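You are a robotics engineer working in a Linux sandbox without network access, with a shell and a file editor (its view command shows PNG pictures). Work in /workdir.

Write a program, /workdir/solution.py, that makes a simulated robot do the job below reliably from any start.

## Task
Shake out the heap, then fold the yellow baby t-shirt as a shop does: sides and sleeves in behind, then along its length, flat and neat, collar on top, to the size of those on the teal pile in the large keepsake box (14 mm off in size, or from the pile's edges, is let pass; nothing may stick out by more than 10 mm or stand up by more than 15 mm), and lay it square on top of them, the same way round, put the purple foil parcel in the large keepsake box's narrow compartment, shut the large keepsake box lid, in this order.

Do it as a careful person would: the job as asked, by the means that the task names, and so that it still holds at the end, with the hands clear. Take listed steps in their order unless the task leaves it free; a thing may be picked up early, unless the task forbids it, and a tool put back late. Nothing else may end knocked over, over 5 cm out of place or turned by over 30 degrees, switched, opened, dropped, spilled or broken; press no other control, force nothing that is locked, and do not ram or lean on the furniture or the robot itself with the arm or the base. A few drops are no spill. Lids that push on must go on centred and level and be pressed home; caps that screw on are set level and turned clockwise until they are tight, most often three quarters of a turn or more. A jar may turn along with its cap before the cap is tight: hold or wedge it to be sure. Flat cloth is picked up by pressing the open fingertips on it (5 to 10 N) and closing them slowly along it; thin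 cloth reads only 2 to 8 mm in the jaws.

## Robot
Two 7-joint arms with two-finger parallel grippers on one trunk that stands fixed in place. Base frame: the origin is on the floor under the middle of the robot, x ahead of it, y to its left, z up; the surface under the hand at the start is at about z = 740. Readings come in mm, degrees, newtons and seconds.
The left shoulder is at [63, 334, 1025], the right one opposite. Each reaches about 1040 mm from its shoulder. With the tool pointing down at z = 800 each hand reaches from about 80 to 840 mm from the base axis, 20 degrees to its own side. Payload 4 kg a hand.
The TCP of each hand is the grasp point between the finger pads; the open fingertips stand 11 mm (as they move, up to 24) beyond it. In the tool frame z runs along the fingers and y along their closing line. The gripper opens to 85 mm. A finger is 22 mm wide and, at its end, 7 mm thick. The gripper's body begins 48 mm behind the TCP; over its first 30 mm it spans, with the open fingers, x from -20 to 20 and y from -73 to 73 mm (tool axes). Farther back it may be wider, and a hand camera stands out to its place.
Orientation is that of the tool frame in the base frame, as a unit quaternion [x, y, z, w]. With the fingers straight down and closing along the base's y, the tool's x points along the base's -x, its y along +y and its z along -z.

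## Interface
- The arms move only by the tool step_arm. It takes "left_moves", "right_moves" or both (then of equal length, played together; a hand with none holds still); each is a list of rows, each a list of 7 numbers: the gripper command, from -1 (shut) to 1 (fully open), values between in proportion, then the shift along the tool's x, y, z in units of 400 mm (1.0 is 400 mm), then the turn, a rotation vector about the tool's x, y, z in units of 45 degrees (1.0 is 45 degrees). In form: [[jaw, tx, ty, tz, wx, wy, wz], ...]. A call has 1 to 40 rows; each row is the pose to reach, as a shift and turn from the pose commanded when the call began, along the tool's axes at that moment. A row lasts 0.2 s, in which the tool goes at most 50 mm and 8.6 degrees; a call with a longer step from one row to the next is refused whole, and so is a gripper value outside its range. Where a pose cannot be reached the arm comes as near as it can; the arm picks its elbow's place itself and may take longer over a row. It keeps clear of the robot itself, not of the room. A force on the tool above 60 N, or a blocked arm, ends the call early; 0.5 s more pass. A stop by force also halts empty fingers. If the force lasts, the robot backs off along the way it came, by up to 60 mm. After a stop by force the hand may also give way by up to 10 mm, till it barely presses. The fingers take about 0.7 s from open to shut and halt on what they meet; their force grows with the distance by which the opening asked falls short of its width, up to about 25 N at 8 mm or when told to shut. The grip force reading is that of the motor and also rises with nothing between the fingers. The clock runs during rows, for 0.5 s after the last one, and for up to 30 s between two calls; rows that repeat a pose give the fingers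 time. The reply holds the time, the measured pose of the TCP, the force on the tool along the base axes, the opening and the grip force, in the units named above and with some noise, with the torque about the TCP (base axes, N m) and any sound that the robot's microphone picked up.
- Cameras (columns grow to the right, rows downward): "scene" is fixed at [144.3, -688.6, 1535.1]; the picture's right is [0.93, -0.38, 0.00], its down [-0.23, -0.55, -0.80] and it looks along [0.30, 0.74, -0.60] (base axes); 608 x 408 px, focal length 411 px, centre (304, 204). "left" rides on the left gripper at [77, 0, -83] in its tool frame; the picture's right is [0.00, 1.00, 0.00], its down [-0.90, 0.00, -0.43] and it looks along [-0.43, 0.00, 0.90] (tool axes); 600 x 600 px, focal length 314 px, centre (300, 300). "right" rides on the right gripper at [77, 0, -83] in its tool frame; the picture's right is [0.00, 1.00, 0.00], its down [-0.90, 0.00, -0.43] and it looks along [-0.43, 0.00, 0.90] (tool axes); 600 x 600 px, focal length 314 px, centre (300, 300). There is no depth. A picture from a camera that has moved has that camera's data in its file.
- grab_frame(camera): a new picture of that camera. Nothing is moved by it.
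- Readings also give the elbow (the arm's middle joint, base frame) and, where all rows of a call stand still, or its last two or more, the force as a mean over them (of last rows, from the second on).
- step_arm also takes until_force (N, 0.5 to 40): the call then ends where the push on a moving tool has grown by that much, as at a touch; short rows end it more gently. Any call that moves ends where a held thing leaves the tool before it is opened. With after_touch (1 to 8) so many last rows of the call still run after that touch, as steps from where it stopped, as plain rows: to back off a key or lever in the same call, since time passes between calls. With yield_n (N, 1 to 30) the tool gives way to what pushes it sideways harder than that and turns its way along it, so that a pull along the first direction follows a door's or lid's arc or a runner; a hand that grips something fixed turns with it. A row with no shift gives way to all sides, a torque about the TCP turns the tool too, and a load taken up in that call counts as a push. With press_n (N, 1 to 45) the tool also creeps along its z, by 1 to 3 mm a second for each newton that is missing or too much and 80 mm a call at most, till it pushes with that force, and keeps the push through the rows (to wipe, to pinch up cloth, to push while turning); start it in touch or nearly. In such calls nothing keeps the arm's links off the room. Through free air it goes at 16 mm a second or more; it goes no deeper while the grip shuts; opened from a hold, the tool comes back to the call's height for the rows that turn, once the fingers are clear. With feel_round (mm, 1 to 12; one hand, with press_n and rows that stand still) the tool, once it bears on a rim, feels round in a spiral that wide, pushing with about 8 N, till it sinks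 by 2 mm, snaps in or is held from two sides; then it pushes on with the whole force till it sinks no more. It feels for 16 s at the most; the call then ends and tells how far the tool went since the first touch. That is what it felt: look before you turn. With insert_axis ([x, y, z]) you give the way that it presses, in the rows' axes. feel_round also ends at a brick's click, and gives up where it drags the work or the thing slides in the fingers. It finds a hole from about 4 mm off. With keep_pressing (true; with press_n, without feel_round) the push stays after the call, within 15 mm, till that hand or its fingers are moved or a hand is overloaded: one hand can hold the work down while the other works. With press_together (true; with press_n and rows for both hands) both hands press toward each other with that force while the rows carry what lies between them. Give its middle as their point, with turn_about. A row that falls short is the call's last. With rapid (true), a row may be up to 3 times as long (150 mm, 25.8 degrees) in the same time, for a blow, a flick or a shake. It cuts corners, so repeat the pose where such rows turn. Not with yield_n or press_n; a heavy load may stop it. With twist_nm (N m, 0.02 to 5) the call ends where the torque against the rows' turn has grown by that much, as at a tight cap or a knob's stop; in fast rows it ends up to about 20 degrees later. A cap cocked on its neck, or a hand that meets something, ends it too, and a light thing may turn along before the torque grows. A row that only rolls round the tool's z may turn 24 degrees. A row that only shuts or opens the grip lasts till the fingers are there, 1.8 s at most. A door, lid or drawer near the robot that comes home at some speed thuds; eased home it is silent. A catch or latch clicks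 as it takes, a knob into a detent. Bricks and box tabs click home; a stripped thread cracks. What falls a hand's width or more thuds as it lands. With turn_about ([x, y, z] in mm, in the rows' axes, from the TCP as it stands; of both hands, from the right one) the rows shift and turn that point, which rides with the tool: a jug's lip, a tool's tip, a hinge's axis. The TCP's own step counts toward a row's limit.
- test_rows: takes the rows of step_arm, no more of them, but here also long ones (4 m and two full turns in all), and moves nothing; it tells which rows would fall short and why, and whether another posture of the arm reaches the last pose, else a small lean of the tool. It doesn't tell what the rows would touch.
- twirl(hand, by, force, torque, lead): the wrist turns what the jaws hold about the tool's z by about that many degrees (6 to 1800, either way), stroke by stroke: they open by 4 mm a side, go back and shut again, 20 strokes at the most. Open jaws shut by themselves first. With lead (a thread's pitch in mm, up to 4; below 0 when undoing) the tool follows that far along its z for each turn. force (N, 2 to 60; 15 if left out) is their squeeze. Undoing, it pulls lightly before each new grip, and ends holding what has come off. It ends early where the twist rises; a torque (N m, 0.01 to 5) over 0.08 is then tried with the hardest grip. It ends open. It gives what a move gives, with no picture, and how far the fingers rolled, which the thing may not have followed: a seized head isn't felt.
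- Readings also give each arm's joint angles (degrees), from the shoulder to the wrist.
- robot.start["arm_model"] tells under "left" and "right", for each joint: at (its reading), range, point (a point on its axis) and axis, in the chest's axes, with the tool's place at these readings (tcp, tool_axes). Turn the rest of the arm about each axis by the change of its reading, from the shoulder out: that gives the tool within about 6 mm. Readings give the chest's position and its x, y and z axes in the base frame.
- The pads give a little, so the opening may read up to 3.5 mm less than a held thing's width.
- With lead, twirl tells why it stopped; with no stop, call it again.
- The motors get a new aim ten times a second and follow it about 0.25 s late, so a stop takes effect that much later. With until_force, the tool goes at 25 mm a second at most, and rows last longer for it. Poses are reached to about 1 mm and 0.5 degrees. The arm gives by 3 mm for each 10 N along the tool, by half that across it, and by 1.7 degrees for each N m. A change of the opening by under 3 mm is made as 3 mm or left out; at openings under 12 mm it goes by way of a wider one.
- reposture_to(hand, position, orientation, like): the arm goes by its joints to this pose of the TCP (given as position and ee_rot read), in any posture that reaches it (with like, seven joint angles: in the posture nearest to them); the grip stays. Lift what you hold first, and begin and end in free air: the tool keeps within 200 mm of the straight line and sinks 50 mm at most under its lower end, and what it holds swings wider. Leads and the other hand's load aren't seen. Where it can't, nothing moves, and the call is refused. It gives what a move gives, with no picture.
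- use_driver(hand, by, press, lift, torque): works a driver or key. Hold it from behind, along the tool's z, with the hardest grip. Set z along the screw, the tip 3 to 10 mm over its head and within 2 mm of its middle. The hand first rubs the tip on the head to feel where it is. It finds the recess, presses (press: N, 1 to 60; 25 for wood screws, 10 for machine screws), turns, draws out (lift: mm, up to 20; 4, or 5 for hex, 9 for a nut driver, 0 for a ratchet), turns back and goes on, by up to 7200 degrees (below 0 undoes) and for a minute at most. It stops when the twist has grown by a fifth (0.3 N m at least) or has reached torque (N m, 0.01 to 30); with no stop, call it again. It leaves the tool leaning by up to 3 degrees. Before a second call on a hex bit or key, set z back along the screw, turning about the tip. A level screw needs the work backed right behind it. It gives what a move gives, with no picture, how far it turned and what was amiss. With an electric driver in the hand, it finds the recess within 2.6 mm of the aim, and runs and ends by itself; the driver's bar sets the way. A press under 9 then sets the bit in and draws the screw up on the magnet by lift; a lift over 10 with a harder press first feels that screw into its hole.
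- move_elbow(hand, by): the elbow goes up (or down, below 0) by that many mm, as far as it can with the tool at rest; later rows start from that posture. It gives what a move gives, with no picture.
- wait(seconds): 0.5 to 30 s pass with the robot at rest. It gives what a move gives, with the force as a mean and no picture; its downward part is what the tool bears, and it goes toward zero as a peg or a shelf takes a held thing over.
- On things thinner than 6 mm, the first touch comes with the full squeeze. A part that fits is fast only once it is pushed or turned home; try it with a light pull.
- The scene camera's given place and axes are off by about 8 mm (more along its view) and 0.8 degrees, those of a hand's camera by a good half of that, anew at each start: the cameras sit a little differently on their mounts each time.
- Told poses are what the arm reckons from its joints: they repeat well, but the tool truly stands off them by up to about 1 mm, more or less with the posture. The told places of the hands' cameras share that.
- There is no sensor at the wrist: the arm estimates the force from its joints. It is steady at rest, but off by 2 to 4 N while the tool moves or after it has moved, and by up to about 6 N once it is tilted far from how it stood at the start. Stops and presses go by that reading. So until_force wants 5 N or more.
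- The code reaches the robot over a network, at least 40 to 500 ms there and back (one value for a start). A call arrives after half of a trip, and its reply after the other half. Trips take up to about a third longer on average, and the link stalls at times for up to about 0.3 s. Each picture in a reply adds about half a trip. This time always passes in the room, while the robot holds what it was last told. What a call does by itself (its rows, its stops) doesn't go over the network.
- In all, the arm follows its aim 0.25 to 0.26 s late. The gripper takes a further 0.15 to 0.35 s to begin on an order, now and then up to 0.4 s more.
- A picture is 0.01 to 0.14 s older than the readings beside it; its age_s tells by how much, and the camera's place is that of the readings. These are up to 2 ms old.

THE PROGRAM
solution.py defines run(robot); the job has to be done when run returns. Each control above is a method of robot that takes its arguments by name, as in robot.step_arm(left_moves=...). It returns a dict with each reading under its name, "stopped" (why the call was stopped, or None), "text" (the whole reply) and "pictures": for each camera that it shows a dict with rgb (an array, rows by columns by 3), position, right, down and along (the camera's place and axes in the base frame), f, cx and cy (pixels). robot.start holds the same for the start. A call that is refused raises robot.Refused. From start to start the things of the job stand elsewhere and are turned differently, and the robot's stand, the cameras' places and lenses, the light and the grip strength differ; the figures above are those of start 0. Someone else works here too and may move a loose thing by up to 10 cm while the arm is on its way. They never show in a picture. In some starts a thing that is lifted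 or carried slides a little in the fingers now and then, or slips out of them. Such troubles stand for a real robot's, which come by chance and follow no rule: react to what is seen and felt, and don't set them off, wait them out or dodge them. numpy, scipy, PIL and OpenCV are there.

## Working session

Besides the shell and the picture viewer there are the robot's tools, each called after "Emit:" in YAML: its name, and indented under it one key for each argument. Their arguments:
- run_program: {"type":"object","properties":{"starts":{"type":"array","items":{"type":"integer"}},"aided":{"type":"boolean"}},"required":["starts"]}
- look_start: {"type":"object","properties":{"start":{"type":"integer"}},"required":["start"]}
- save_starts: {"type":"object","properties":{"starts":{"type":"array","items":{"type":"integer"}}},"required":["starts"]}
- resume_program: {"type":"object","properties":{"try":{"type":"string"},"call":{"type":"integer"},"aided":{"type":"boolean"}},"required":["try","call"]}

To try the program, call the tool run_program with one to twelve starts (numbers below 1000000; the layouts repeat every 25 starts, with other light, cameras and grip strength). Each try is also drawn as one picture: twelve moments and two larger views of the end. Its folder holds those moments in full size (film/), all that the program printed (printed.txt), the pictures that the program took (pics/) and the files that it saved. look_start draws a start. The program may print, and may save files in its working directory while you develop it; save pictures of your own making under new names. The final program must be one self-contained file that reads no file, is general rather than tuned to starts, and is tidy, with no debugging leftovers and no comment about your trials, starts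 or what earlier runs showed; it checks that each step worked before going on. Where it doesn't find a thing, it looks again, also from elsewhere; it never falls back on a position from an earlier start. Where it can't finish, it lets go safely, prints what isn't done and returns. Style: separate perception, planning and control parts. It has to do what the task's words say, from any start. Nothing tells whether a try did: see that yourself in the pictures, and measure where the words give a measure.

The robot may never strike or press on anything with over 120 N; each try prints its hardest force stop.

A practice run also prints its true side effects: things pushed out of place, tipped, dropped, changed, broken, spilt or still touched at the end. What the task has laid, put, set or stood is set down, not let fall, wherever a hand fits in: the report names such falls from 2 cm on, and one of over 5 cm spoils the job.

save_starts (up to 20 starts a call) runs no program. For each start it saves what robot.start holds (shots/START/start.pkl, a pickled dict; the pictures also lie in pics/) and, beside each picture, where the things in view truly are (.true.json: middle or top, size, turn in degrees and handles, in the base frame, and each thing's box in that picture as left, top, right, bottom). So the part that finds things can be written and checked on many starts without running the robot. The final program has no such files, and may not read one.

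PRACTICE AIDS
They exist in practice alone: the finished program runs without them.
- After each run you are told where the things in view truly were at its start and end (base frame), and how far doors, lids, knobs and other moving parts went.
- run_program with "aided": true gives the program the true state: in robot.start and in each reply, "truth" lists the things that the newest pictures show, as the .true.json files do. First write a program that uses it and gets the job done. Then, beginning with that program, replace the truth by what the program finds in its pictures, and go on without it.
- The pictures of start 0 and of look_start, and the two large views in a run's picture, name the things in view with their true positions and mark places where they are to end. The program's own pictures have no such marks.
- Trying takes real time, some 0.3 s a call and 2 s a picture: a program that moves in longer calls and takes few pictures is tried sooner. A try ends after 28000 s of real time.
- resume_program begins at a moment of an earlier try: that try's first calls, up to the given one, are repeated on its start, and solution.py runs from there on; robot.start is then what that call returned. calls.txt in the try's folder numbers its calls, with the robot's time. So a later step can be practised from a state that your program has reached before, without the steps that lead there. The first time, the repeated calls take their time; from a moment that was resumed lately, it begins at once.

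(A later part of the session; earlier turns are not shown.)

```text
      shirt {'centre': [518.0, -39.0, 750.0], 'corners': [[372.0, 27.0, 745.0], [369.0, -152.0, 762.0], [705.0, -81.0, 751.0], [679.0, -20.0, 759.0]], 'top_z': 777.0, 'own_corners': [[497.0, 39.0, 745.0], [368.0, -143.0, 766.0], [356.0, -19.0, 754.0], [693.0, -61.0, 752.0]], 'lies_open': 0.43, 'neck': [532.0, 10.0, 748.0]}
      shirt {'centre': [518.0, -39.0, 750.0], 'corners': [[372.0, 27.0, 745.0], [369.0, -152.0, 762.0], [705.0, -81.0, 751.0], [679.0, -20.0, 759.0]], 'top_z': 777.0, 'own_corners': [[497.0, 39.0, 745.0], [368.0, -143.0, 766.0], [356.0, -19.0, 754.0], [693.0, -61.0, 752.0]], 'lies_open': 0.43, 'neck': [532.0, 10.0, 748.0]}

start 79: the program ran to its end; ended at 54 s after 28 calls; force stops 0; side effects: none; picture: runs/005_start79/film.png
truly, at the start (base frame, mm): yellow baby t-shirt middle [523.0, -605.0, 772.0], its own corners (two of the hem, then the upper outer ends) [[495.0, -545.0, 742.0], [504.0, -586.0, 742.0], [462.0, -677.0, 745.0], [620.0, -582.0, 741.0]], the middle of its top edge [556.0, -690.0, 749.0], 25% lying open; purple foil parcel middle [555.0, 375.0, 758.0], turned 124.0 degrees; large keepsake box's narrow compartment top [626.0, -361.0, 782.0], turned -82.0 degrees; large keepsake box lid middle [766.0, -239.0, 942.0], turned to 102.0 degrees (shut 0.0, open 102.0)
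truly, at the end (base frame, mm): yellow baby t-shirt middle [605.0, 102.0, 747.0], its own corners (two of the hem, then the upper outer ends) [[462.0, -18.0, 743.0], [479.0, 243.0, 745.0], [674.0, 275.0, 747.0], [672.0, -71.0, 741.0]], the middle of its top edge [556.0, 101.0, 758.0], 64% lying open; purple foil parcel middle [555.0, 375.0, 758.0], turned 124.0 degrees; large keepsake box's narrow compartment top [625.0, -365.0, 782.0], turned -83.0 degrees; large keepsake box lid middle [768.0, -245.0, 942.0], turned to 102.0 degrees (shut 0.0, open 102.0); large keepsake box middle [613.0, -264.0, 782.0], turned -83.0 degrees; folded teal t-shirt middle [606.0, -233.0, 774.0], turned -83.0 degrees; folded teal t-shirt middle [612.0, -228.0, 754.0], turned -83.0 degrees
truly, parts that move: large keepsake box lid turns from 0 (shut) to 102 (open) degrees: 102 at the start, 102 to 102 on the way, 102 at the end
ners': [[377.0, -1.0, 916.0], [393.0, 236.0, 938.0], [384.0, 270.0, 1143.0], [384.0, -56.0, 1148.0]], 'lies_open': 0.29, 'neck': [315.0, 103.0, 1054.0]}
[38.9|418] step 7 {'rapid': True} real 50  l[ 384.5  256.1 1150.2  -89.9    0.2  -20. ] e[-0.5  0.1  0.2] F[-0.1, 1.3, -0.6] w1.6 g39.3 r[ 385.4  -56.1 1150.6   90.    -0.1   20. ] e[ 0.4 -0.1  0.6] F[2.7, -1.4, 0.0] w3.1 g38.6
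      shirt {'centre': [385.0, 102.0, 1062.0], 'corners': [[384.0, 282.0, 1140.0], [384.0, -77.0, 1157.0], [386.0, -76.0, 1163.0], [402.0, 281.0, 1131.0]], 'top_z': 1170.0, 'own_corners': [[380.0, -5.0, 915.0], [395.0, 235.0, 936.0], [384.0, 270.0, 1143.0], [385.0, -56.0, 1148.0]], 'lies_open': 0.29, 'neck': [315.0, 101.0, 1051.0]}
[44.6|480] step 23  real 59  l[694.8 255.8 750.3 -90.    0.1 -20. ] e[-0.2 -0.2  0.3] F[0.9, 0.6, 1.5] w1.6 g39.2 r[694.5 -56.1 750.   90.1  12.4  21.7] e[-0.5 -0.1 -0. ] F[1.0, 0.2, 1.2] w3.1 g38.9
      shirt {'centre': [610.0, 102.0, 748.0], 'corners': [[462.0, -18.0, 744.0], [693.0, -76.0, 748.0], [694.0, 277.0, 746.0], [480.0, 243.0, 745.0]], 'top_z': 803.0, 'own_corners': [[462.0, -18.0, 744.0], [480.0, 243.0, 745.0], [694.0, 270.0, 744.0], [695.0, -55.0, 747.0]], 'lies_open': 0.63, 'neck': [579.0, 99.0, 786.0]}
[46.9|494] step 1  real 11  l[695.  255.9 749.9 -90.    0.1 -20.1] e[ 0.  -0.1 -0.1] F[0.9, 0.6, 0.8] w44.9 g0.2 r[695.1 -54.1 749.1  90.3  12.   21.6] e[ 0.1  1.9 -0.9] F[1.7, 2.4, -0.3] w45.1 g0.0
[48.0|498] step 2  real 5  l[694.7 255.7 810.2 -89.9   0.2 -20. ] e[-0.3 -0.3  0.2] F[-0.5, 0.9, -1.5] w44.9 g0.0 r[694.8 -56.5 810.2  90.   12.5  21.7] e[-0.2 -0.5  0.2] F[0.4, 0.5, 1.0] w45.1 g0.1
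[53.6|505] step 23  real 6  l[ 534.9  100.1 1120.3    0.1   20.     0.3] e[-0.1  0.1  0.3] F[1.3, 1.5, -0.6] w84.8 g0.0 r[ 399.6 -350.4 1100.3   89.8    0.2   -0. ] e[-0.4 -0.4  0.3] F[1.5, 0.5, 1.5] w85.2 g0.1
      shirt {'centre': [605.0, 102.0, 747.0], 'corners': [[462.0, -18.0, 743.0], [682.0, -88.0, 753.0], [675.0, 284.0, 746.0], [479.0, 243.0, 745.0]], 'top_z': 776.0, 'own_corners': [[462.0, -18.0, 743.0], [479.0, 243.0, 745.0], [674.0, 275.0, 747.0], [672.0, -71.0, 741.0]], 'lies_open': 0.64, 'neck': [556.0, 101.0, 758.0]}
      shirt {'centre': [605.0, 102.0, 747.0], 'corners': [[462.0, -18.0, 743.0], [682.0, -88.0, 753.0], [675.0, 284.0, 746.0], [479.0, 243.0, 745.0]], 'top_z': 776.0, 'own_corners': [[462.0, -18.0, 743.0], [479.0, 243.0, 745.0], [674.0, 275.0, 747.0], [672.0, -71.0, 741.0]], 'lies_open': 0.64, 'neck': [556.0, 101.0, 758.0]}

start 104: the program ran to its end; ended at 76 s after 28 calls; force stops 0; side effects: none; picture: runs/005_start104/film.png
truly, at the start (base frame, mm): yellow baby t-shirt middle [523.0, -605.0, 772.0], its own corners (two of the hem, then the upper outer ends) [[495.0, -545.0, 742.0], [504.0, -586.0, 742.0], [462.0, -677.0, 745.0], [620.0, -582.0, 741.0]], the middle of its top edge [556.0, -690.0, 749.0], 25% lying open; purple foil parcel middle [555.0, 375.0, 758.0], turned 124.0 degrees; large keepsake box's narrow compartment top [626.0, -361.0, 782.0], turned -82.0 degrees; large keepsake box lid middle [766.0, -239.0, 942.0], turned to 102.0 degrees (shut 0.0, open 102.0)
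truly, at the end (base frame, mm): yellow baby t-shirt middle [603.0, 96.0, 748.0], its own corners (two of the hem, then the upper outer ends) [[465.0, -45.0, 742.0], [449.0, 216.0, 746.0], [697.0, 275.0, 753.0], [679.0, -55.0, 743.0]], the middle of its top edge [601.0, 118.0, 763.0], 69% lying open; purple foil parcel middle [555.0, 375.0, 758.0], turned 124.0 degrees; large keepsake box's narrow compartment top [626.0, -362.0, 782.0], turned -82.0 degrees; large keepsake box lid middle [767.0, -240.0, 942.0], turned to 102.0 degrees (shut 0.0, open 102.0); large keepsake box middle [612.0, -261.0, 782.0], turned -82.0 degrees; folded teal t-shirt middle [605.0, -230.0, 774.0], turned -82.0 degrees; folded teal t-shirt middle [610.0, -224.0, 754.0], turned -83.0 degrees
truly, parts that move: large keepsake box lid turns from 0 (shut) to 102 (open) degrees: 102 at the start, 102 to 102 on the way, 102 at the end
s': [[385.0, -20.0, 917.0], [392.0, 219.0, 910.0], [384.0, 271.0, 1162.0], [385.0, -49.0, 1146.0]], 'lies_open': 0.3, 'neck': [306.0, 107.0, 1076.0]}
[59.3|431] step 8 {'rapid': True} real 25  l[ 384.4  250.8 1150.6  -90.1    0.1  -20.2] e[-0.6 -0.2  0.6] F[-0.4, 2.0, -0.8] w2.7 g7.0 r[ 384.3  -51.1 1150.4   90.1    0.1   20. ] e[-0.7 -0.1  0.4] F[-0.2, -0.6, 1.8] w3.1 g41.8
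      shirt {'centre': [387.0, 97.0, 1058.0], 'corners': [[378.0, 279.0, 1155.0], [381.0, -72.0, 1149.0], [383.0, -73.0, 1155.0], [380.0, 278.0, 1163.0]], 'top_z': 1178.0, 'own_corners': [[383.0, -27.0, 916.0], [394.0, 216.0, 908.0], [384.0, 271.0, 1163.0], [384.0, -49.0, 1146.0]], 'lies_open': 0.27, 'neck': [320.0, 111.0, 1068.0]}
[65.3|470] step 23  real 37  l[695.4 250.8 750.2 -90.2  -0.1 -20.3] e[ 0.4 -0.3  0.2] F[-1.6, -0.6, 1.5] w2.7 g7.4 r[695.1 -51.  750.2  90.1  12.4  21.7] e[0.1 0.1 0.2] F[0.0, -0.9, 0.9] w3.1 g42.3
      shirt {'centre': [605.0, 96.0, 749.0], 'corners': [[449.0, 216.0, 746.0], [465.0, -45.0, 742.0], [692.0, -73.0, 753.0], [695.0, 275.0, 761.0]], 'top_z': 778.0, 'own_corners': [[465.0, -45.0, 742.0], [449.0, 216.0, 746.0], [694.0, 272.0, 762.0], [695.0, -49.0, 746.0]], 'lies_open': 0.68, 'neck': [603.0, 118.0, 764.0]}
[67.9|484] step 1  real 11  l[694.9 251.3 750.3 -90.1   0.1 -20. ] e[-0.1  0.3  0.3] F[-1.8, 0.5, 0.8] w45.6 g0.0 r[694.9 -50.9 750.2  90.1  12.4  21.7] e[-0.1  0.2  0.2] F[0.6, -0.7, 0.8] w45.2 g0.0
[69.2|490] step 2  real 6  l[694.6 251.  810.  -90.1   0.1 -20. ] e[-0.4 -0.   0. ] F[-2.0, -0.5, -0.6] w45.6 g0.0 r[695.1 -51.5 810.9  90.1  12.4  21.7] e[ 0.1 -0.4  0.9] F[-0.2, -1.7, -0.2] w45.2 g0.0
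[74.7|497] step 23  real 7  l[ 534.9   99.7 1120.6    0.1   20.     0. ] e[-0.1 -0.3  0.6] F[-2.1, 1.0, -1.2] w85.3 g0.0 r[ 399.3 -349.7 1100.2   90.     0.     0. ] e[-0.7  0.3  0.2] F[0.3, 0.4, 1.1] w85.3 g0.0
      shirt {'centre': [603.0, 96.0, 748.0], 'corners': [[449.0, 216.0, 746.0], [465.0, -45.0, 742.0], [698.0, -75.0, 750.0], [696.0, 284.0, 752.0]], 'top_z': 781.0, 'own_corners': [[465.0, -45.0, 742.0], [449.0, 216.0, 746.0], [697.0, 275.0, 753.0], [679.0, -55.0, 743.0]], 'lies_open': 0.69, 'neck': [601.0, 118.0, 763.0]}
      shirt {'centre': [603.0, 96.0, 748.0], 'corners': [[449.0, 216.0, 746.0], [465.0, -45.0, 742.0], [698.0, -75.0, 750.0], [696.0, 284.0, 752.0]], 'top_z': 781.0, 'own_corners': [[465.0, -45.0, 742.0], [449.0, 216.0, 746.0], [697.0, 275.0, 753.0], [679.0, -55.0, 743.0]], 'lies_open': 0.69, 'neck': [601.0, 118.0, 763.0]}

start 129: the program ran to its end; ended at 63 s after 28 calls; force stops 0; side effects: none; picture: runs/005_start129/film.png
truly, at the start (base frame, mm): yellow baby t-shirt middle [523.0, -605.0, 772.0], its own corners (two of the hem, then the upper outer ends) [[495.0, -545.0, 742.0], [504.0, -586.0, 742.0], [462.0, -677.0, 745.0], [620.0, -582.0, 741.0]], the middle of its top edge [556.0, -690.0, 749.0], 25% lying open; purple foil parcel middle [555.0, 375.0, 758.0], turned 124.0 degrees; large keepsake box's narrow compartment top [626.0, -361.0, 782.0], turned -82.0 degrees; large keepsake box lid middle [766.0, -239.0, 942.0], turned to 102.0 degrees (shut 0.0, open 102.0)
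truly, at the end (base frame, mm): yellow baby t-shirt middle [601.0, 95.0, 748.0], its own corners (two of the hem, then the upper outer ends) [[465.0, -48.0, 742.0], [442.0, 211.0, 748.0], [690.0, 276.0, 749.0], [683.0, -58.0, 745.0]], the middle of its top edge [595.0, 116.0, 759.0], 69% lying open; purple foil parcel middle [555.0, 375.0, 758.0], turned 124.0 degrees; large keepsake box's narrow compartment top [626.0, -364.0, 782.0], turned -83.0 degrees; large keepsake box lid middle [768.0, -243.0, 942.0], turned to 102.0 degrees (shut 0.0, open 102.0); large keepsake box middle [613.0, -263.0, 782.0], turned -83.0 degrees; folded teal t-shirt middle [606.0, -232.0, 774.0], turned -82.0 degrees; folded teal t-shirt middle [612.0, -227.0, 754.0], turned -83.0 degrees
truly, parts that move: large keepsake box lid turns from 0 (shut) to 102 (open) degrees: 102 at the start, 102 to 102 on the way, 102 at the end
': [[388.0, -28.0, 914.0], [397.0, 211.0, 902.0], [385.0, 274.0, 1151.0], [385.0, -53.0, 1148.0]], 'lies_open': 0.29, 'neck': [309.0, 106.0, 1065.0]}
[46.2|416] step 7 {'rapid': True} real 34  l[ 385.2  254.5 1150.4  -90.1   -0.   -19.9] e[0.2 0.4 0.4] F[-0.7, 1.7, -1.7] w2.3 g34.2 r[ 385.1  -53.7 1150.4   90.1    0.2   20.1] e[0.1 0.4 0.4] F[-0.6, -0.5, -1.0] w3.2 g33.5
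      shirt {'centre': [386.0, 95.0, 1053.0], 'corners': [[379.0, 279.0, 1153.0], [384.0, -77.0, 1153.0], [397.0, -62.0, 1124.0], [399.0, 269.0, 1113.0]], 'top_z': 1169.0, 'own_corners': [[387.0, -29.0, 914.0], [401.0, 210.0, 901.0], [384.0, 274.0, 1151.0], [385.0, -52.0, 1149.0]], 'lies_open': 0.29, 'neck': [310.0, 108.0, 1064.0]}
[52.3|476] step 23  real 56  l[695.4 254.1 749.4 -90.1  -0.  -19.9] e[ 0.4 -0.  -0.6] F[-1.4, 3.6, -1.2] w2.3 g33.2 r[694.9 -54.3 750.8  90.1  12.8  21.5] e[-0.1 -0.1  0.8] F[-1.1, 1.7, 0.4] w3.2 g34.0
      shirt {'centre': [603.0, 95.0, 748.0], 'corners': [[442.0, 212.0, 748.0], [465.0, -48.0, 742.0], [692.0, -77.0, 752.0], [695.0, 275.0, 752.0]], 'top_z': 778.0, 'own_corners': [[465.0, -48.0, 742.0], [442.0, 212.0, 748.0], [694.0, 274.0, 751.0], [695.0, -53.0, 749.0]], 'lies_open': 0.69, 'neck': [596.0, 116.0, 762.0]}
[55.2|499] step 1  real 18  l[695.  254.4 749.8 -90.1  -0.  -19.9] e[-0.   0.3 -0.2] F[-1.3, 3.4, -1.6] w44.9 g0.1 r[694.5 -53.3 750.   90.3  12.5  21.4] e[-0.5  0.9  0. ] F[-2.0, 3.1, -0.8] w45.5 g0.1
[56.5|507] step 2  real 8  l[694.6 254.4 809.5 -89.9  -0.1 -19.8] e[-0.4  0.2 -0.5] F[-2.1, 1.3, -1.9] w44.9 g0.0 r[695.  -54.1 810.7  90.   12.5  21.7] e[-0.   0.   0.7] F[0.4, -1.2, -1.1] w45.5 g0.1
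[62.0|512] step 23  real 5  l[ 535.3  100.6 1119.9   -0.1   20.1   -0. ] e[ 0.3  0.6 -0.1] F[0.1, 0.9, -0.7] w84.9 g0.1 r[ 399.8 -350.7 1100.2   89.8    0.1    0.1] e[-0.2 -0.7  0.2] F[1.7, 0.8, -0.6] w85.1 g0.0
      shirt {'centre': [601.0, 95.0, 748.0], 'corners': [[442.0, 211.0, 748.0], [465.0, -48.0, 742.0], [692.0, -76.0, 745.0], [692.0, 279.0, 749.0]], 'top_z': 778.0, 'own_corners': [[465.0, -48.0, 742.0], [442.0, 211.0, 748.0], [690.0, 276.0, 749.0], [683.0, -58.0, 745.0]], 'lies_open': 0.69, 'neck': [595.0, 116.0, 759.0]}
      shirt {'centre': [601.0, 95.0, 748.0], 'corners': [[442.0, 211.0, 748.0], [465.0, -48.0, 742.0], [692.0, -76.0, 745.0], [692.0, 279.0, 749.0]], 'top_z': 778.0, 'own_corners': [[465.0, -48.0, 742.0], [442.0, 211.0, 748.0], [690.0, 276.0, 749.0], [683.0, -58.0, 745.0]], 'lies_open': 0.69, 'neck': [595.0, 116.0, 759.0]}

start 154: the program ran to its end; ended at 56 s after 28 calls; force stops 0; side effects: none; picture: runs/005_start154/film.png
truly, at the start (base frame, mm): yellow baby t-shirt middle [523.0, -605.0, 772.0], its own corners (two of the hem, then the upper outer ends) [[495.0, -545.0, 742.0], [504.0, -586.0, 742.0], [462.0, -677.0, 745.0], [620.0, -582.0, 741.0]], the middle of its top edge [556.0, -690.0, 749.0], 25% lying open; purple foil parcel middle [555.0, 375.0, 758.0], turned 124.0 degrees; large keepsake box's narrow compartment top [626.0, -361.0, 782.0], turned -82.0 degrees; large keepsake box lid middle [766.0, -239.0, 942.0], turned to 102.0 degrees (shut 0.0, open 102.0)
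truly, at the end (base frame, mm): yellow baby t-shirt middle [605.0, 96.0, 749.0], its own corners (two of the hem, then the upper outer ends) [[469.0, -47.0, 748.0], [447.0, 210.0, 748.0], [687.0, 284.0, 756.0], [690.0, -59.0, 744.0]], the middle of its top edge [594.0, 114.0, 761.0], 69% lying open; purple foil parcel middle [555.0, 375.0, 758.0], turned 124.0 degrees; large keepsake box's narrow compartment top [629.0, -353.0, 782.0], turned -86.0 degrees; large keepsake box lid middle [778.0, -242.0, 942.0], turned to 102.0 degrees (shut 0.0, open 102.0); large keepsake box middle [622.0, -252.0, 782.0], turned -86.0 degrees; folded teal t-shirt middle [617.0, -220.0, 774.0], turned -86.0 degrees
truly, parts that move: large keepsake box lid turns from 0 (shut) to 102 (open) degrees: 102 at the start, 102 to 102 on the way, 102 at the end
corners': [[381.0, -23.0, 915.0], [400.0, 215.0, 907.0], [384.0, 283.0, 1155.0], [384.0, -64.0, 1148.0]], 'lies_open': 0.3, 'neck': [316.0, 106.0, 1073.0]}
[42.9|404] step 8 {'rapid': True} real 32  l[ 384.4  262.6 1150.2  -89.9    0.2  -20. ] e[-0.6  0.3  0.2] F[0.8, 0.5, -1.6] w2.9 g6.6 r[ 384.5  -62.2 1150.3   89.9    0.    19.9] e[-0.5  0.   0.3] F[-2.1, -0.1, -0.7] w3.3 g38.8
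      shirt {'centre': [384.0, 95.0, 1059.0], 'corners': [[381.0, 282.0, 1149.0], [383.0, -85.0, 1159.0], [383.0, -85.0, 1159.0], [389.0, 288.0, 1155.0]], 'top_z': 1171.0, 'own_corners': [[358.0, -30.0, 918.0], [358.0, 211.0, 909.0], [384.0, 283.0, 1156.0], [384.0, -64.0, 1149.0]], 'lies_open': 0.25, 'neck': [339.0, 116.0, 1066.0]}
[47.8|449] step 21  real 43  l[695.  262.1 750.9 -90.1   0.1 -20. ] e[ 0.  -0.1  0.9] F[1.5, 0.7, 0.1] w2.9 g6.6 r[695.5 -61.5 754.2  89.6  13.5  21.2] e[0.5 0.7 4.2] F[-3.9, 1.3, 9.6] w3.3 g39.0
      shirt {'centre': [607.0, 96.0, 749.0], 'corners': [[447.0, 210.0, 748.0], [469.0, -47.0, 748.0], [693.0, -81.0, 755.0], [700.0, 287.0, 755.0]], 'top_z': 785.0, 'own_corners': [[469.0, -47.0, 748.0], [447.0, 210.0, 748.0], [694.0, 283.0, 756.0], [695.0, -63.0, 753.0]], 'lies_open': 0.69, 'neck': [596.0, 114.0, 763.0]}
[49.8|464] step 1  real 13  l[694.8 262.3 749.7 -90.    0.1 -20. ] e[-0.2  0.1 -0.3] F[0.0, 1.3, 0.0] w45.1 g0.0 r[694.8 -61.1 753.3  89.4  13.6  21.1] e[-0.2  1.1  3.3] F[-0.2, 1.3, 2.3] w45.1 g0.1
[50.8|469] step 2  real 5  l[694.7 262.5 810.4 -90.    0.1 -20. ] e[-0.3  0.3  0.4] F[-0.3, 1.4, -1.4] w45.1 g0.0 r[694.9 -63.1 810.1  90.   12.7  21.7] e[-0.1 -0.8  0.1] F[0.1, 1.0, 0.1] w45.1 g0.2
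[56.0|474] step 23  real 6  l[ 535.   100.3 1120.5   -0.    20.1    0.1] e[-0.   0.3  0.5] F[-0.3, -0.7, -1.3] w85.1 g0.1 r[ 399.5 -350.1 1100.2   90.     0.2    0.1] e[-0.5 -0.1  0.2] F[0.6, 0.9, 3.2] w85.1 g0.1
      shirt {'centre': [605.0, 96.0, 749.0], 'corners': [[447.0, 210.0, 748.0], [469.0, -47.0, 748.0], [701.0, -78.0, 748.0], [692.0, 289.0, 749.0]], 'top_z': 782.0, 'own_corners': [[469.0, -47.0, 748.0], [447.0, 210.0, 748.0], [687.0, 284.0, 756.0], [690.0, -59.0, 744.0]], 'lies_open': 0.69, 'neck': [594.0, 114.0, 761.0]}
      shirt {'centre': [605.0, 96.0, 749.0], 'corners': [[447.0, 210.0, 748.0], [469.0, -47.0, 748.0], [701.0, -78.0, 748.0], [692.0, 289.0, 749.0]], 'top_z': 782.0, 'own_corners': [[469.0, -47.0, 748.0], [447.0, 210.0, 748.0], [687.0, 284.0, 756.0], [690.0, -59.0, 744.0]], 'lies_open': 0.69, 'neck': [594.0, 114.0, 761.0]}

start 179: the program ran to its end; ended at 69 s after 28 calls; force stops 0; side effects: none; picture: runs/005_start179/film.png
truly, at the start (base frame, mm): yellow baby t-shirt middle [522.0, -606.0, 772.0], its own corners (two of the hem, then the upper outer ends) [[495.0, -545.0, 742.0], [504.0, -587.0, 742.0], [462.0, -677.0, 745.0], [619.0, -582.0, 741.0]], the middle of its top edge [556.0, -691.0, 749.0], 25% lying open; purple foil parcel middle [555.0, 375.0, 758.0], turned 123.0 degrees; large keepsake box's narrow compartment top [626.0, -361.0, 782.0], turned -82.0 degrees; large keepsake box lid middle [766.0, -239.0, 942.0], turned to 102.0 degrees (shut 0.0, open 102.0)
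truly, at the end (base frame, mm): yellow baby t-shirt middle [609.0, 96.0, 747.0], its own corners (two of the hem, then the upper outer ends) [[467.0, -40.0, 743.0], [455.0, 216.0, 748.0], [686.0, 292.0, 754.0], [678.0, -63.0, 744.0]], the middle of its top edge [585.0, 114.0, 760.0], 68% lying open; purple foil parcel middle [555.0, 375.0, 758.0], turned 123.0 degrees; large keepsake box's narrow compartment top [626.0, -365.0, 782.0], turned -84.0 degrees; large keepsake box lid middle [771.0, -248.0, 942.0], turned to 102.0 degrees (shut 0.0, open 102.0); large keepsake box middle [616.0, -264.0, 782.0], turned -84.0 degrees; folded teal t-shirt middle [609.0, -233.0, 774.0], turned -84.0 degrees; folded teal t-shirt middle [615.0, -228.0, 754.0], turned -85.0 degrees
truly, parts that move: large keepsake box lid turns from 0 (shut) to 102 (open) degrees: 102 at the start, 102 to 102 on the way, 102 at the end
wn_corners': [[390.0, -21.0, 918.0], [394.0, 217.0, 912.0], [385.0, 281.0, 1165.0], [385.0, -57.0, 1143.0]], 'lies_open': 0.29, 'neck': [314.0, 111.0, 1083.0]}
[52.8|435] step 7 {'rapid': True} real 24  l[ 384.3  259.5 1150.3  -89.8   -0.1  -20. ] e[-0.7 -0.2  0.3] F[1.5, 0.3, 1.2] w2.8 g7.4 r[ 384.6  -59.5 1150.3   90.     0.    20. ] e[-0.4  0.2  0.3] F[1.0, -0.1, -1.8] w3.2 g34.2
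      shirt {'centre': [386.0, 98.0, 1064.0], 'corners': [[386.0, 289.0, 1163.0], [383.0, -82.0, 1153.0], [386.0, -81.0, 1158.0], [389.0, 287.0, 1156.0]], 'top_z': 1179.0, 'own_corners': [[391.0, -25.0, 916.0], [394.0, 215.0, 909.0], [384.0, 281.0, 1165.0], [384.0, -57.0, 1143.0]], 'lies_open': 0.28, 'neck': [314.0, 113.0, 1081.0]}
[58.4|468] step 21  real 30  l[695.4 259.7 749.4 -89.9   0.  -19.9] e[ 0.4  0.  -0.6] F[0.4, 0.8, 1.7] w2.8 g7.3 r[694.8 -58.7 749.7  90.2  12.4  21.5] e[-0.2  1.  -0.3] F[2.0, 1.2, -2.1] w3.2 g33.8
      shirt {'centre': [612.0, 96.0, 747.0], 'corners': [[455.0, 215.0, 748.0], [467.0, -40.0, 744.0], [693.0, -80.0, 757.0], [700.0, 286.0, 756.0]], 'top_z': 779.0, 'own_corners': [[467.0, -40.0, 744.0], [455.0, 215.0, 748.0], [694.0, 281.0, 765.0], [694.0, -56.0, 742.0]], 'lies_open': 0.67, 'neck': [595.0, 116.0, 766.0]}
[61.1|484] step 1  real 12  l[694.8 260.  750.  -89.9   0.1 -20. ] e[-0.2  0.3  0. ] F[0.2, 0.7, 1.5] w44.8 g0.1 r[695.1 -59.3 749.8  90.3  12.1  21.3] e[ 0.1  0.4 -0.2] F[1.6, 1.8, -0.9] w44.8 g0.0
[62.3|490] step 2  real 6  l[694.6 259.5 810.3 -89.9   0.2 -19.9] e[-0.4 -0.2  0.3] F[1.6, -0.9, 0.6] w44.8 g0.1 r[694.2 -60.2 809.8  90.1  12.2  21.5] e[-0.8 -0.5 -0.2] F[0.9, 1.6, -1.7] w44.8 g0.0
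[67.8|498] step 23  real 8  l[ 535.1  100.5 1120.1    0.1   19.9   -0.1] e[0.1 0.5 0.1] F[1.9, 2.3, 0.1] w84.8 g0.0 r[ 399.6 -349.9 1100.2   89.9    0.     0.2] e[-0.4  0.1  0.2] F[2.2, 2.7, -0.1] w84.8 g0.0
      shirt {'centre': [609.0, 96.0, 747.0], 'corners': [[455.0, 216.0, 748.0], [467.0, -40.0, 743.0], [691.0, -82.0, 747.0], [692.0, 296.0, 748.0]], 'top_z': 775.0, 'own_corners': [[467.0, -40.0, 743.0], [455.0, 216.0, 748.0], [686.0, 292.0, 754.0], [678.0, -63.0, 744.0]], 'lies_open': 0.68, 'neck': [585.0, 114.0, 760.0]}
      shirt {'centre': [609.0, 96.0, 747.0], 'corners': [[455.0, 216.0, 748.0], [467.0, -40.0, 743.0], [691.0, -82.0, 747.0], [692.0, 296.0, 748.0]], 'top_z': 775.0, 'own_corners': [[467.0, -40.0, 743.0], [455.0, 216.0, 748.0], [686.0, 292.0, 754.0], [678.0, -63.0, 744.0]], 'lies_open': 0.68, 'neck': [585.0, 114.0, 760.0]}

start 204: the program ran to its end; ended at 65 s after 28 calls; force stops 0; side effects: none; picture: runs/005_start204/film.png
truly, at the start (base frame, mm): yellow baby t-shirt middle [523.0, -605.0, 772.0], its own corners (two of the hem, then the upper outer ends) [[495.0, -545.0, 742.0], [504.0, -586.0, 742.0], [462.0, -677.0, 745.0], [620.0, -582.0, 741.0]], the middle of its top edge [556.0, -690.0, 749.0], 25% lying open; purple foil parcel middle [555.0, 375.0, 758.0], turned 124.0 degrees; large keepsake box's narrow compartment top [626.0, -361.0, 782.0], turned -82.0 degrees; large keepsake box lid middle [766.0, -239.0, 942.0], turned to 102.0 degrees (shut 0.0, open 102.0)
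truly, at the end (base frame, mm): yellow baby t-shirt middle [599.0, 90.0, 748.0], its own corners (two of the hem, then the upper outer ends) [[467.0, -41.0, 748.0], [436.0, 199.0, 747.0], [675.0, 282.0, 743.0], [692.0, -66.0, 745.0]], the middle of its top edge [593.0, 111.0, 764.0], 70% lying open; purple foil parcel middle [555.0, 375.0, 758.0], turned 124.0 degrees; large keepsake box's narrow compartment top [629.0, -354.0, 782.0], turned -86.0 degrees; large keepsake box lid middle [778.0, -242.0, 942.0], turned to 102.0 degrees (shut 0.0, open 102.0); large keepsake box middle [622.0, -253.0, 782.0], turned -86.0 degrees; folded teal t-shirt middle [617.0, -221.0, 774.0], turned -86.0 degrees
truly, parts that move: large keepsake box lid turns from 0 (shut) to 102 (open) degrees: 102 at the start, 102 to 102 on the way, 102 at the end
wn_corners': [[390.0, -37.0, 911.0], [400.0, 200.0, 887.0], [380.0, 276.0, 1140.0], [385.0, -65.0, 1147.0]], 'lies_open': 0.3, 'neck': [313.0, 95.0, 1065.0]}
[51.6|369] step 8 {'rapid': True} real 31  l[ 384.6  263.4 1149.9  -89.9    0.1  -20. ] e[-0.4 -0.3 -0.1] F[1.9, 1.8, 0.8] w1.6 g31.9 r[ 384.9  -63.2 1149.9   90.    -0.1   20.1] e[-0.1  0.5 -0.1] F[0.6, 1.9, -0.1] w3.2 g31.3
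      shirt {'centre': [384.0, 89.0, 1048.0], 'corners': [[381.0, 285.0, 1141.0], [383.0, -85.0, 1155.0], [386.0, -82.0, 1160.0], [385.0, 285.0, 1148.0]], 'top_z': 1168.0, 'own_corners': [[363.0, -42.0, 913.0], [346.0, 193.0, 892.0], [384.0, 276.0, 1138.0], [385.0, -64.0, 1147.0]], 'lies_open': 0.26, 'neck': [326.0, 103.0, 1061.0]}
[56.5|416] step 21  real 46  l[695.  263.7 749.5 -89.9   0.1 -20. ] e[ 0.   0.  -0.5] F[-0.3, 1.5, 0.2] w1.6 g32.0 r[694.8 -62.6 755.6  89.7  14.   21.1] e[-0.2  1.1  5.6] F[-5.9, 0.7, 8.4] w3.2 g31.7
      shirt {'centre': [600.0, 90.0, 748.0], 'corners': [[436.0, 199.0, 747.0], [466.0, -49.0, 742.0], [692.0, -84.0, 752.0], [695.0, 286.0, 748.0]], 'top_z': 777.0, 'own_corners': [[467.0, -41.0, 749.0], [436.0, 199.0, 747.0], [688.0, 278.0, 743.0], [695.0, -63.0, 753.0]], 'lies_open': 0.69, 'neck': [595.0, 112.0, 766.0]}
[59.0|435] step 1  real 17  l[694.8 263.9 750.  -89.9   0.1 -20. ] e[-0.2  0.2  0. ] F[0.0, 1.2, -0.1] w45.6 g0.0 r[695.  -62.  754.6  89.6  14.1  21.1] e[-0.   1.7  4.6] F[-2.3, 1.4, 0.6] w45.2 g0.0
[60.0|440] step 2  real 6  l[694.7 264.1 809.9 -89.9   0.1 -19.8] e[-0.3  0.4 -0.1] F[1.4, 1.8, 0.1] w45.6 g0.1 r[695.2 -64.6 809.9  89.8  12.6  21.5] e[ 0.2 -0.9 -0.1] F[0.3, 0.9, 0.6] w45.6 g0.1
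[65.2|445] step 23  real 5  l[ 534.8   99.7 1120.6    0.1   19.9   -0.2] e[-0.2 -0.3  0.6] F[-0.1, 1.0, 0.4] w85.2 g0.1 r[ 399.5 -350.5 1100.5   90.    -0.1    0.2] e[-0.5 -0.5  0.5] F[0.9, 0.5, 0.3] w85.2 g0.0
      shirt {'centre': [599.0, 90.0, 748.0], 'corners': [[436.0, 199.0, 747.0], [466.0, -49.0, 742.0], [705.0, -77.0, 746.0], [683.0, 288.0, 750.0]], 'top_z': 778.0, 'own_corners': [[467.0, -41.0, 748.0], [436.0, 199.0, 747.0], [675.0, 282.0, 743.0], [692.0, -66.0, 745.0]], 'lies_open': 0.7, 'neck': [593.0, 111.0, 764.0]}
      shirt {'centre': [599.0, 90.0, 748.0], 'corners': [[436.0, 199.0, 747.0], [466.0, -49.0, 742.0], [705.0, -77.0, 746.0], [683.0, 288.0, 750.0]], 'top_z': 778.0, 'own_corners': [[467.0, -41.0, 748.0], [436.0, 199.0, 747.0], [675.0, 282.0, 743.0], [692.0, -66.0, 745.0]], 'lies_open': 0.7, 'neck': [593.0, 111.0, 764.0]}

start 229: the program ran to its end; ended at 53 s after 28 calls; force stops 0; side effects: none; picture: runs/005_start229/film.png
truly, at the start (base frame, mm): yellow baby t-shirt middle [522.0, -606.0, 772.0], its own corners (two of the hem, then the upper outer ends) [[495.0, -545.0, 742.0], [504.0, -587.0, 742.0], [462.0, -677.0, 745.0], [619.0, -582.0, 741.0]], the middle of its top edge [556.0, -691.0, 749.0], 25% lying open; purple foil parcel middle [555.0, 375.0, 758.0], turned 123.0 degrees; large keepsake box's narrow compartment top [626.0, -361.0, 782.0], turned -82.0 degrees; large keepsake box lid middle [766.0, -239.0, 942.0], turned to 102.0 degrees (shut 0.0, open 102.0)
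truly, at the end (base frame, mm): yellow baby t-shirt middle [606.0, 96.0, 748.0], its own corners (two of the hem, then the upper outer ends) [[468.0, -54.0, 743.0], [440.0, 204.0, 748.0], [687.0, 271.0, 755.0], [684.0, -55.0, 743.0]], the middle of its top edge [682.0, 136.0, 743.0], 70% lying open; purple foil parcel middle [555.0, 375.0, 758.0], turned 123.0 degrees; large keepsake box's narrow compartment top [626.0, -363.0, 782.0], turned -82.0 degrees; large keepsake box lid middle [767.0, -241.0, 942.0], turned to 102.0 degrees (shut 0.0, open 102.0); large keepsake box middle [612.0, -262.0, 782.0], turned -82.0 degrees; folded teal t-shirt middle [605.0, -231.0, 774.0], turned -82.0 degrees; folded teal t-shirt middle [611.0, -226.0, 754.0], turned -83.0 degrees
truly, parts that move: large keepsake box lid turns from 0 (shut) to 102 (open) degrees: 102 at the start, 102 to 102 on the way, 102 at the end
170.0, 'own_corners': [[389.0, -42.0, 915.0], [392.0, 205.0, 896.0], [385.0, 272.0, 1152.0], [384.0, -54.0, 1146.0]], 'lies_open': 0.23, 'neck': [413.0, 127.0, 1091.0]}
[38.3|337] step 7 {'rapid': True} real 30  l[ 385.6  253.1 1150.1  -89.9    0.   -20. ] e[0.6 0.2 0.1] F[1.5, 1.4, -1.4] w2.1 g44.0 r[ 384.5  -53.1 1150.    90.1   -0.    19.9] e[-0.5 -0.3  0. ] F[-1.2, 2.3, 1.1] w2.9 g43.1
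      shirt {'centre': [387.0, 95.0, 1056.0], 'corners': [[382.0, 272.0, 1144.0], [382.0, -74.0, 1150.0], [385.0, -75.0, 1157.0], [391.0, 276.0, 1141.0]], 'top_z': 1169.0, 'own_corners': [[387.0, -44.0, 914.0], [390.0, 203.0, 895.0], [385.0, 272.0, 1152.0], [384.0, -54.0, 1145.0]], 'lies_open': 0.23, 'neck': [412.0, 128.0, 1090.0]}
[43.5|394] step 21  real 54  l[695.9 253.1 751.3 -89.9   0.  -20. ] e[0.9 0.2 1.3] F[0.6, 0.5, 0.9] w2.3 g44.2 r[695.  -52.8 751.   90.   12.3  21.8] e[0.  0.1 1. ] F[-1.3, 0.8, 0.1] w2.9 g42.9
      shirt {'centre': [608.0, 96.0, 749.0], 'corners': [[440.0, 204.0, 749.0], [468.0, -54.0, 743.0], [701.0, -65.0, 747.0], [702.0, 274.0, 747.0]], 'top_z': 788.0, 'own_corners': [[468.0, -54.0, 743.0], [440.0, 204.0, 749.0], [694.0, 272.0, 751.0], [695.0, -53.0, 746.0]], 'lies_open': 0.7, 'neck': [681.0, 135.0, 742.0]}
[45.8|417] step 1  real 20  l[694.8 253.5 750.3 -89.9   0.  -20. ] e[-0.2  0.6  0.3] F[1.7, 0.4, 0.8] w45.2 g0.1 r[694.9 -52.3 749.9  90.1  12.2  21.6] e[-0.1  0.5 -0.1] F[0.9, 3.5, 1.5] w45.5 g0.1
[46.9|427] step 2  real 9  l[694.4 252.4 810.8 -89.9   0.  -20. ] e[-0.6 -0.5  0.8] F[0.2, 1.1, -0.2] w45.2 g0.1 r[695.1 -52.9 810.5  89.9  12.3  21.6] e[ 0.1 -0.1  0.5] F[-1.6, 1.5, 0.7] w45.5 g0.1
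[52.2|439] step 23  real 12  l[ 535.   100.6 1120.4   -0.    20.     0. ] e[0.  0.6 0.4] F[-0.2, 0.3, 0.2] w85.3 g0.0 r[ 399.6 -349.8 1100.5   89.8    0.2    0.3] e[-0.4  0.2  0.5] F[-0.7, 0.4, 0.8] w85.3 g0.1
      shirt {'centre': [606.0, 96.0, 748.0], 'corners': [[440.0, 204.0, 748.0], [468.0, -54.0, 743.0], [697.0, -75.0, 749.0], [690.0, 274.0, 746.0]], 'top_z': 788.0, 'own_corners': [[468.0, -54.0, 743.0], [440.0, 204.0, 748.0], [687.0, 271.0, 755.0], [684.0, -55.0, 743.0]], 'lies_open': 0.7, 'neck': [682.0, 136.0, 743.0]}
      shirt {'centre': [606.0, 96.0, 748.0], 'corners': [[440.0, 204.0, 748.0], [468.0, -54.0, 743.0], [697.0, -75.0, 749.0], [690.0, 274.0, 746.0]], 'top_z': 788.0, 'own_corners': [[468.0, -54.0, 743.0], [440.0, 204.0, 748.0], [687.0, 271.0, 755.0], [684.0, -55.0, 743.0]], 'lies_open': 0.7, 'neck': [682.0, 136.0, 743.0]}

start 254: the program ran to its end; ended at 57 s after 28 calls; force stops 0; side effects: none; picture: runs/005_start254/film.png
truly, at the start (base frame, mm): yellow baby t-shirt middle [522.0, -606.0, 772.0], its own corners (two of the hem, then the upper outer ends) [[495.0, -545.0, 742.0], [504.0, -587.0, 742.0], [462.0, -677.0, 745.0], [619.0, -582.0, 741.0]], the middle of its top edge [556.0, -691.0, 749.0], 25% lying open; purple foil parcel middle [555.0, 375.0, 758.0], turned 123.0 degrees; large keepsake box's narrow compartment top [626.0, -361.0, 782.0], turned -82.0 degrees; large keepsake box lid middle [766.0, -239.0, 942.0], turned to 102.0 degrees (shut 0.0, open 102.0)
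truly, at the end (base frame, mm): yellow baby t-shirt middle [605.0, 98.0, 748.0], its own corners (two of the hem, then the upper outer ends) [[467.0, -40.0, 747.0], [453.0, 218.0, 748.0], [699.0, 274.0, 751.0], [686.0, -52.0, 744.0]], the middle of its top edge [592.0, 120.0, 761.0], 67% lying open; purple foil parcel middle [555.0, 375.0, 758.0], turned 123.0 degrees; large keepsake box's narrow compartment top [626.0, -362.0, 782.0], turned -82.0 degrees; large keepsake box lid middle [766.0, -240.0, 942.0], turned to 102.0 degrees (shut 0.0, open 102.0); large keepsake box middle [612.0, -261.0, 782.0], turned -82.0 degrees; folded teal t-shirt middle [604.0, -230.0, 774.0], turned -82.0 degrees; folded teal t-shirt middle [610.0, -224.0, 754.0], turned -82.0 degrees
truly, parts that move: large keepsake box lid turns from 0 (shut) to 102 (open) degrees: 102 at the start, 102 to 102 on the way, 102 at the end
s': [[383.0, -18.0, 916.0], [402.0, 222.0, 914.0], [384.0, 272.0, 1161.0], [385.0, -50.0, 1146.0]], 'lies_open': 0.31, 'neck': [300.0, 103.0, 1082.0]}
[43.5|391] step 8 {'rapid': True} real 28  l[ 384.5  250.8 1150.   -90.2    0.2  -20.1] e[-0.5 -0.1 -0. ] F[1.0, 0.2, 0.1] w2.8 g7.1 r[ 383.8  -50.8 1150.6   90.1    0.1   19.9] e[-1.2  0.1  0.6] F[0.3, -0.8, -1.1] w3.2 g38.9
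      shirt {'centre': [380.0, 98.0, 1060.0], 'corners': [[379.0, 279.0, 1154.0], [383.0, -74.0, 1153.0], [385.0, -72.0, 1160.0], [381.0, 279.0, 1162.0]], 'top_z': 1179.0, 'own_corners': [[355.0, -25.0, 918.0], [362.0, 218.0, 913.0], [384.0, 272.0, 1161.0], [384.0, -50.0, 1147.0]], 'lies_open': 0.26, 'neck': [328.0, 118.0, 1071.0]}
[48.5|435] step 21  real 41  l[694.8 250.8 750.1 -90.2   0.  -20.1] e[-0.2 -0.1  0.1] F[0.4, 2.1, 0.1] w2.8 g7.2 r[695.3 -51.4 750.5  90.2  12.4  21.8] e[ 0.3 -0.5  0.5] F[-1.9, 0.2, -0.8] w3.2 g38.4
      shirt {'centre': [607.0, 98.0, 748.0], 'corners': [[453.0, 217.0, 748.0], [467.0, -40.0, 748.0], [692.0, -75.0, 752.0], [690.0, 281.0, 747.0]], 'top_z': 781.0, 'own_corners': [[467.0, -40.0, 748.0], [453.0, 217.0, 748.0], [694.0, 272.0, 761.0], [696.0, -50.0, 747.0]], 'lies_open': 0.67, 'neck': [594.0, 120.0, 762.0]}
[50.0|446] step 1  real 10  l[694.6 250.8 749.9 -90.2   0.1 -20.1] e[-0.4 -0.1 -0.1] F[1.0, 0.8, 0.2] w44.8 g0.1 r[694.9 -51.6 750.4  90.2  12.5  21.8] e[-0.1 -0.7  0.4] F[-1.3, -0.1, -0.2] w45.2 g0.3
[51.0|452] step 2  real 5  l[694.5 251.1 810.4 -90.2   0.1 -20.1] e[-0.5  0.2  0.4] F[-0.2, 1.3, 0.5] w44.8 g0.0 r[694.6 -51.3 809.6  90.2  12.4  21.7] e[-0.4 -0.4 -0.4] F[1.1, 0.1, -0.6] w45.2 g0.0
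[56.6|457] step 23  real 5  l[ 534.9   99.7 1120.2    0.1   20.    -0.2] e[-0.1 -0.3  0.2] F[-0.3, 0.5, -0.8] w84.8 g0.0 r[ 399.9 -349.6 1100.3   89.8   -0.1    0.1] e[-0.1  0.4  0.3] F[-0.2, 2.0, -0.7] w85.2 g0.1
      shirt {'centre': [605.0, 98.0, 748.0], 'corners': [[453.0, 218.0, 748.0], [467.0, -40.0, 747.0], [698.0, -72.0, 748.0], [700.0, 282.0, 749.0]], 'top_z': 782.0, 'own_corners': [[467.0, -40.0, 747.0], [453.0, 218.0, 748.0], [699.0, 274.0, 751.0], [686.0, -52.0, 744.0]], 'lies_open': 0.67, 'neck': [592.0, 120.0, 761.0]}
      shirt {'centre': [605.0, 98.0, 748.0], 'corners': [[453.0, 218.0, 748.0], [467.0, -40.0, 747.0], [698.0, -72.0, 748.0], [700.0, 282.0, 749.0]], 'top_z': 782.0, 'own_corners': [[467.0, -40.0, 747.0], [453.0, 218.0, 748.0], [699.0, 274.0, 751.0], [686.0, -52.0, 744.0]], 'lies_open': 0.67, 'neck': [592.0, 120.0, 761.0]}

start 279: the program ran to its end; ended at 53 s after 28 calls; force stops 0; side effects: none; picture: runs/005_start279/film.png
truly, at the start (base frame, mm): yellow baby t-shirt middle [523.0, -605.0, 772.0], its own corners (two of the hem, then the upper outer ends) [[495.0, -545.0, 742.0], [504.0, -586.0, 742.0], [462.0, -677.0, 745.0], [620.0, -582.0, 741.0]], the middle of its top edge [556.0, -690.0, 749.0], 25% lying open; purple foil parcel middle [555.0, 375.0, 758.0], turned 124.0 degrees; large keepsake box's narrow compartment top [626.0, -361.0, 782.0], turned -82.0 degrees; large keepsake box lid middle [766.0, -239.0, 942.0], turned to 102.0 degrees (shut 0.0, open 102.0)
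truly, at the end (base frame, mm): yellow baby t-shirt middle [598.0, 92.0, 748.0], its own corners (two of the hem, then the upper outer ends) [[464.0, -54.0, 749.0], [437.0, 201.0, 745.0], [680.0, 278.0, 757.0], [679.0, -56.0, 743.0]], the middle of its top edge [592.0, 118.0, 765.0], 69% lying open; purple foil parcel middle [555.0, 375.0, 758.0], turned 124.0 degrees; large keepsake box lid middle [606.0, -268.0, 834.0], turned to -0.0 degrees (shut 0.0, open 102.0); large keepsake box middle [607.0, -268.0, 782.0], turned -81.0 degrees
truly, parts that move: large keepsake box lid turns from 0 (shut) to 102 (open) degrees: 102 at the start, -0 to 102 on the way, -0 at the end
'own_corners': [[392.0, -38.0, 910.0], [399.0, 203.0, 891.0], [385.0, 273.0, 1151.0], [385.0, -52.0, 1143.0]], 'lies_open': 0.29, 'neck': [312.0, 112.0, 1075.0]}
[40.1|362] step 7 {'rapid': True} real 28  l[ 384.9  254.1 1150.2  -90.     0.   -20. ] e[-0.1  0.2  0.2] F[0.1, 0.2, 0.3] w2.3 g28.5 r[ 384.8  -53.3 1149.9   90.1    0.2   20.1] e[-0.2  0.5 -0.1] F[1.3, -1.5, -1.2] w3.2 g28.6
      shirt {'centre': [387.0, 92.0, 1049.0], 'corners': [[381.0, 274.0, 1144.0], [381.0, -78.0, 1152.0], [395.0, -66.0, 1130.0], [390.0, 278.0, 1149.0]], 'top_z': 1167.0, 'own_corners': [[380.0, -40.0, 910.0], [393.0, 202.0, 890.0], [384.0, 273.0, 1151.0], [385.0, -52.0, 1143.0]], 'lies_open': 0.28, 'neck': [316.0, 113.0, 1072.0]}
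[45.0|417] step 21  real 54  l[695.5 253.9 750.4 -90.    0.  -20. ] e[0.5 0.  0.4] F[1.2, 0.5, 1.3] w2.3 g29.1 r[694.9 -54.1 750.4  90.   12.4  21.7] e[-0.1 -0.2  0.4] F[1.3, -0.7, 0.2] w3.2 g29.3
      shirt {'centre': [601.0, 91.0, 748.0], 'corners': [[437.0, 200.0, 745.0], [464.0, -54.0, 749.0], [701.0, -68.0, 745.0], [702.0, 276.0, 747.0]], 'top_z': 779.0, 'own_corners': [[464.0, -54.0, 749.0], [437.0, 200.0, 745.0], [695.0, 272.0, 751.0], [696.0, -52.0, 743.0]], 'lies_open': 0.68, 'neck': [599.0, 119.0, 769.0]}
[46.5|434] step 1  real 15  l[695.1 254.  750.1 -89.9   0.1 -20.1] e[0.1 0.2 0.1] F[1.0, 0.2, 0.6] w45.3 g0.0 r[694.5 -52.5 749.6  90.2  12.   21.7] e[-0.5  1.4 -0.4] F[2.0, 1.6, -0.4] w45.3 g0.0
[47.6|444] step 2  real 10  l[694.9 253.7 810.5 -89.9   0.1 -20.1] e[-0.1 -0.1  0.5] F[1.4, 0.5, -0.7] w45.3 g0.1 r[694.6 -53.9 810.3  89.9  12.4  21.7] e[-0.4 -0.   0.3] F[1.2, 0.2, 1.1] w45.3 g0.0
[52.8|457] step 23  real 13  l[ 535.3  100.6 1120.7    0.3   19.9    0.2] e[0.3 0.6 0.7] F[1.1, 1.0, -0.5] w85.1 g0.1 r[ 399.4 -350.  1100.4   90.2    0.    -0.2] e[-0.6  0.   0.4] F[0.8, 1.8, -0.6] w85.1 g0.0
      shirt {'centre': [598.0, 92.0, 748.0], 'corners': [[437.0, 201.0, 745.0], [464.0, -54.0, 749.0], [703.0, -69.0, 746.0], [683.0, 283.0, 749.0]], 'top_z': 777.0, 'own_corners': [[464.0, -54.0, 749.0], [437.0, 201.0, 745.0], [680.0, 278.0, 757.0], [679.0, -56.0, 743.0]], 'lies_open': 0.69, 'neck': [592.0, 118.0, 765.0]}
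      shirt {'centre': [598.0, 92.0, 748.0], 'corners': [[437.0, 201.0, 745.0], [464.0, -54.0, 749.0], [703.0, -69.0, 746.0], [683.0, 283.0, 749.0]], 'top_z': 777.0, 'own_corners': [[464.0, -54.0, 749.0], [437.0, 201.0, 745.0], [680.0, 278.0, 757.0], [679.0, -56.0, 743.0]], 'lies_open': 0.69, 'neck': [592.0, 118.0, 765.0]}
```

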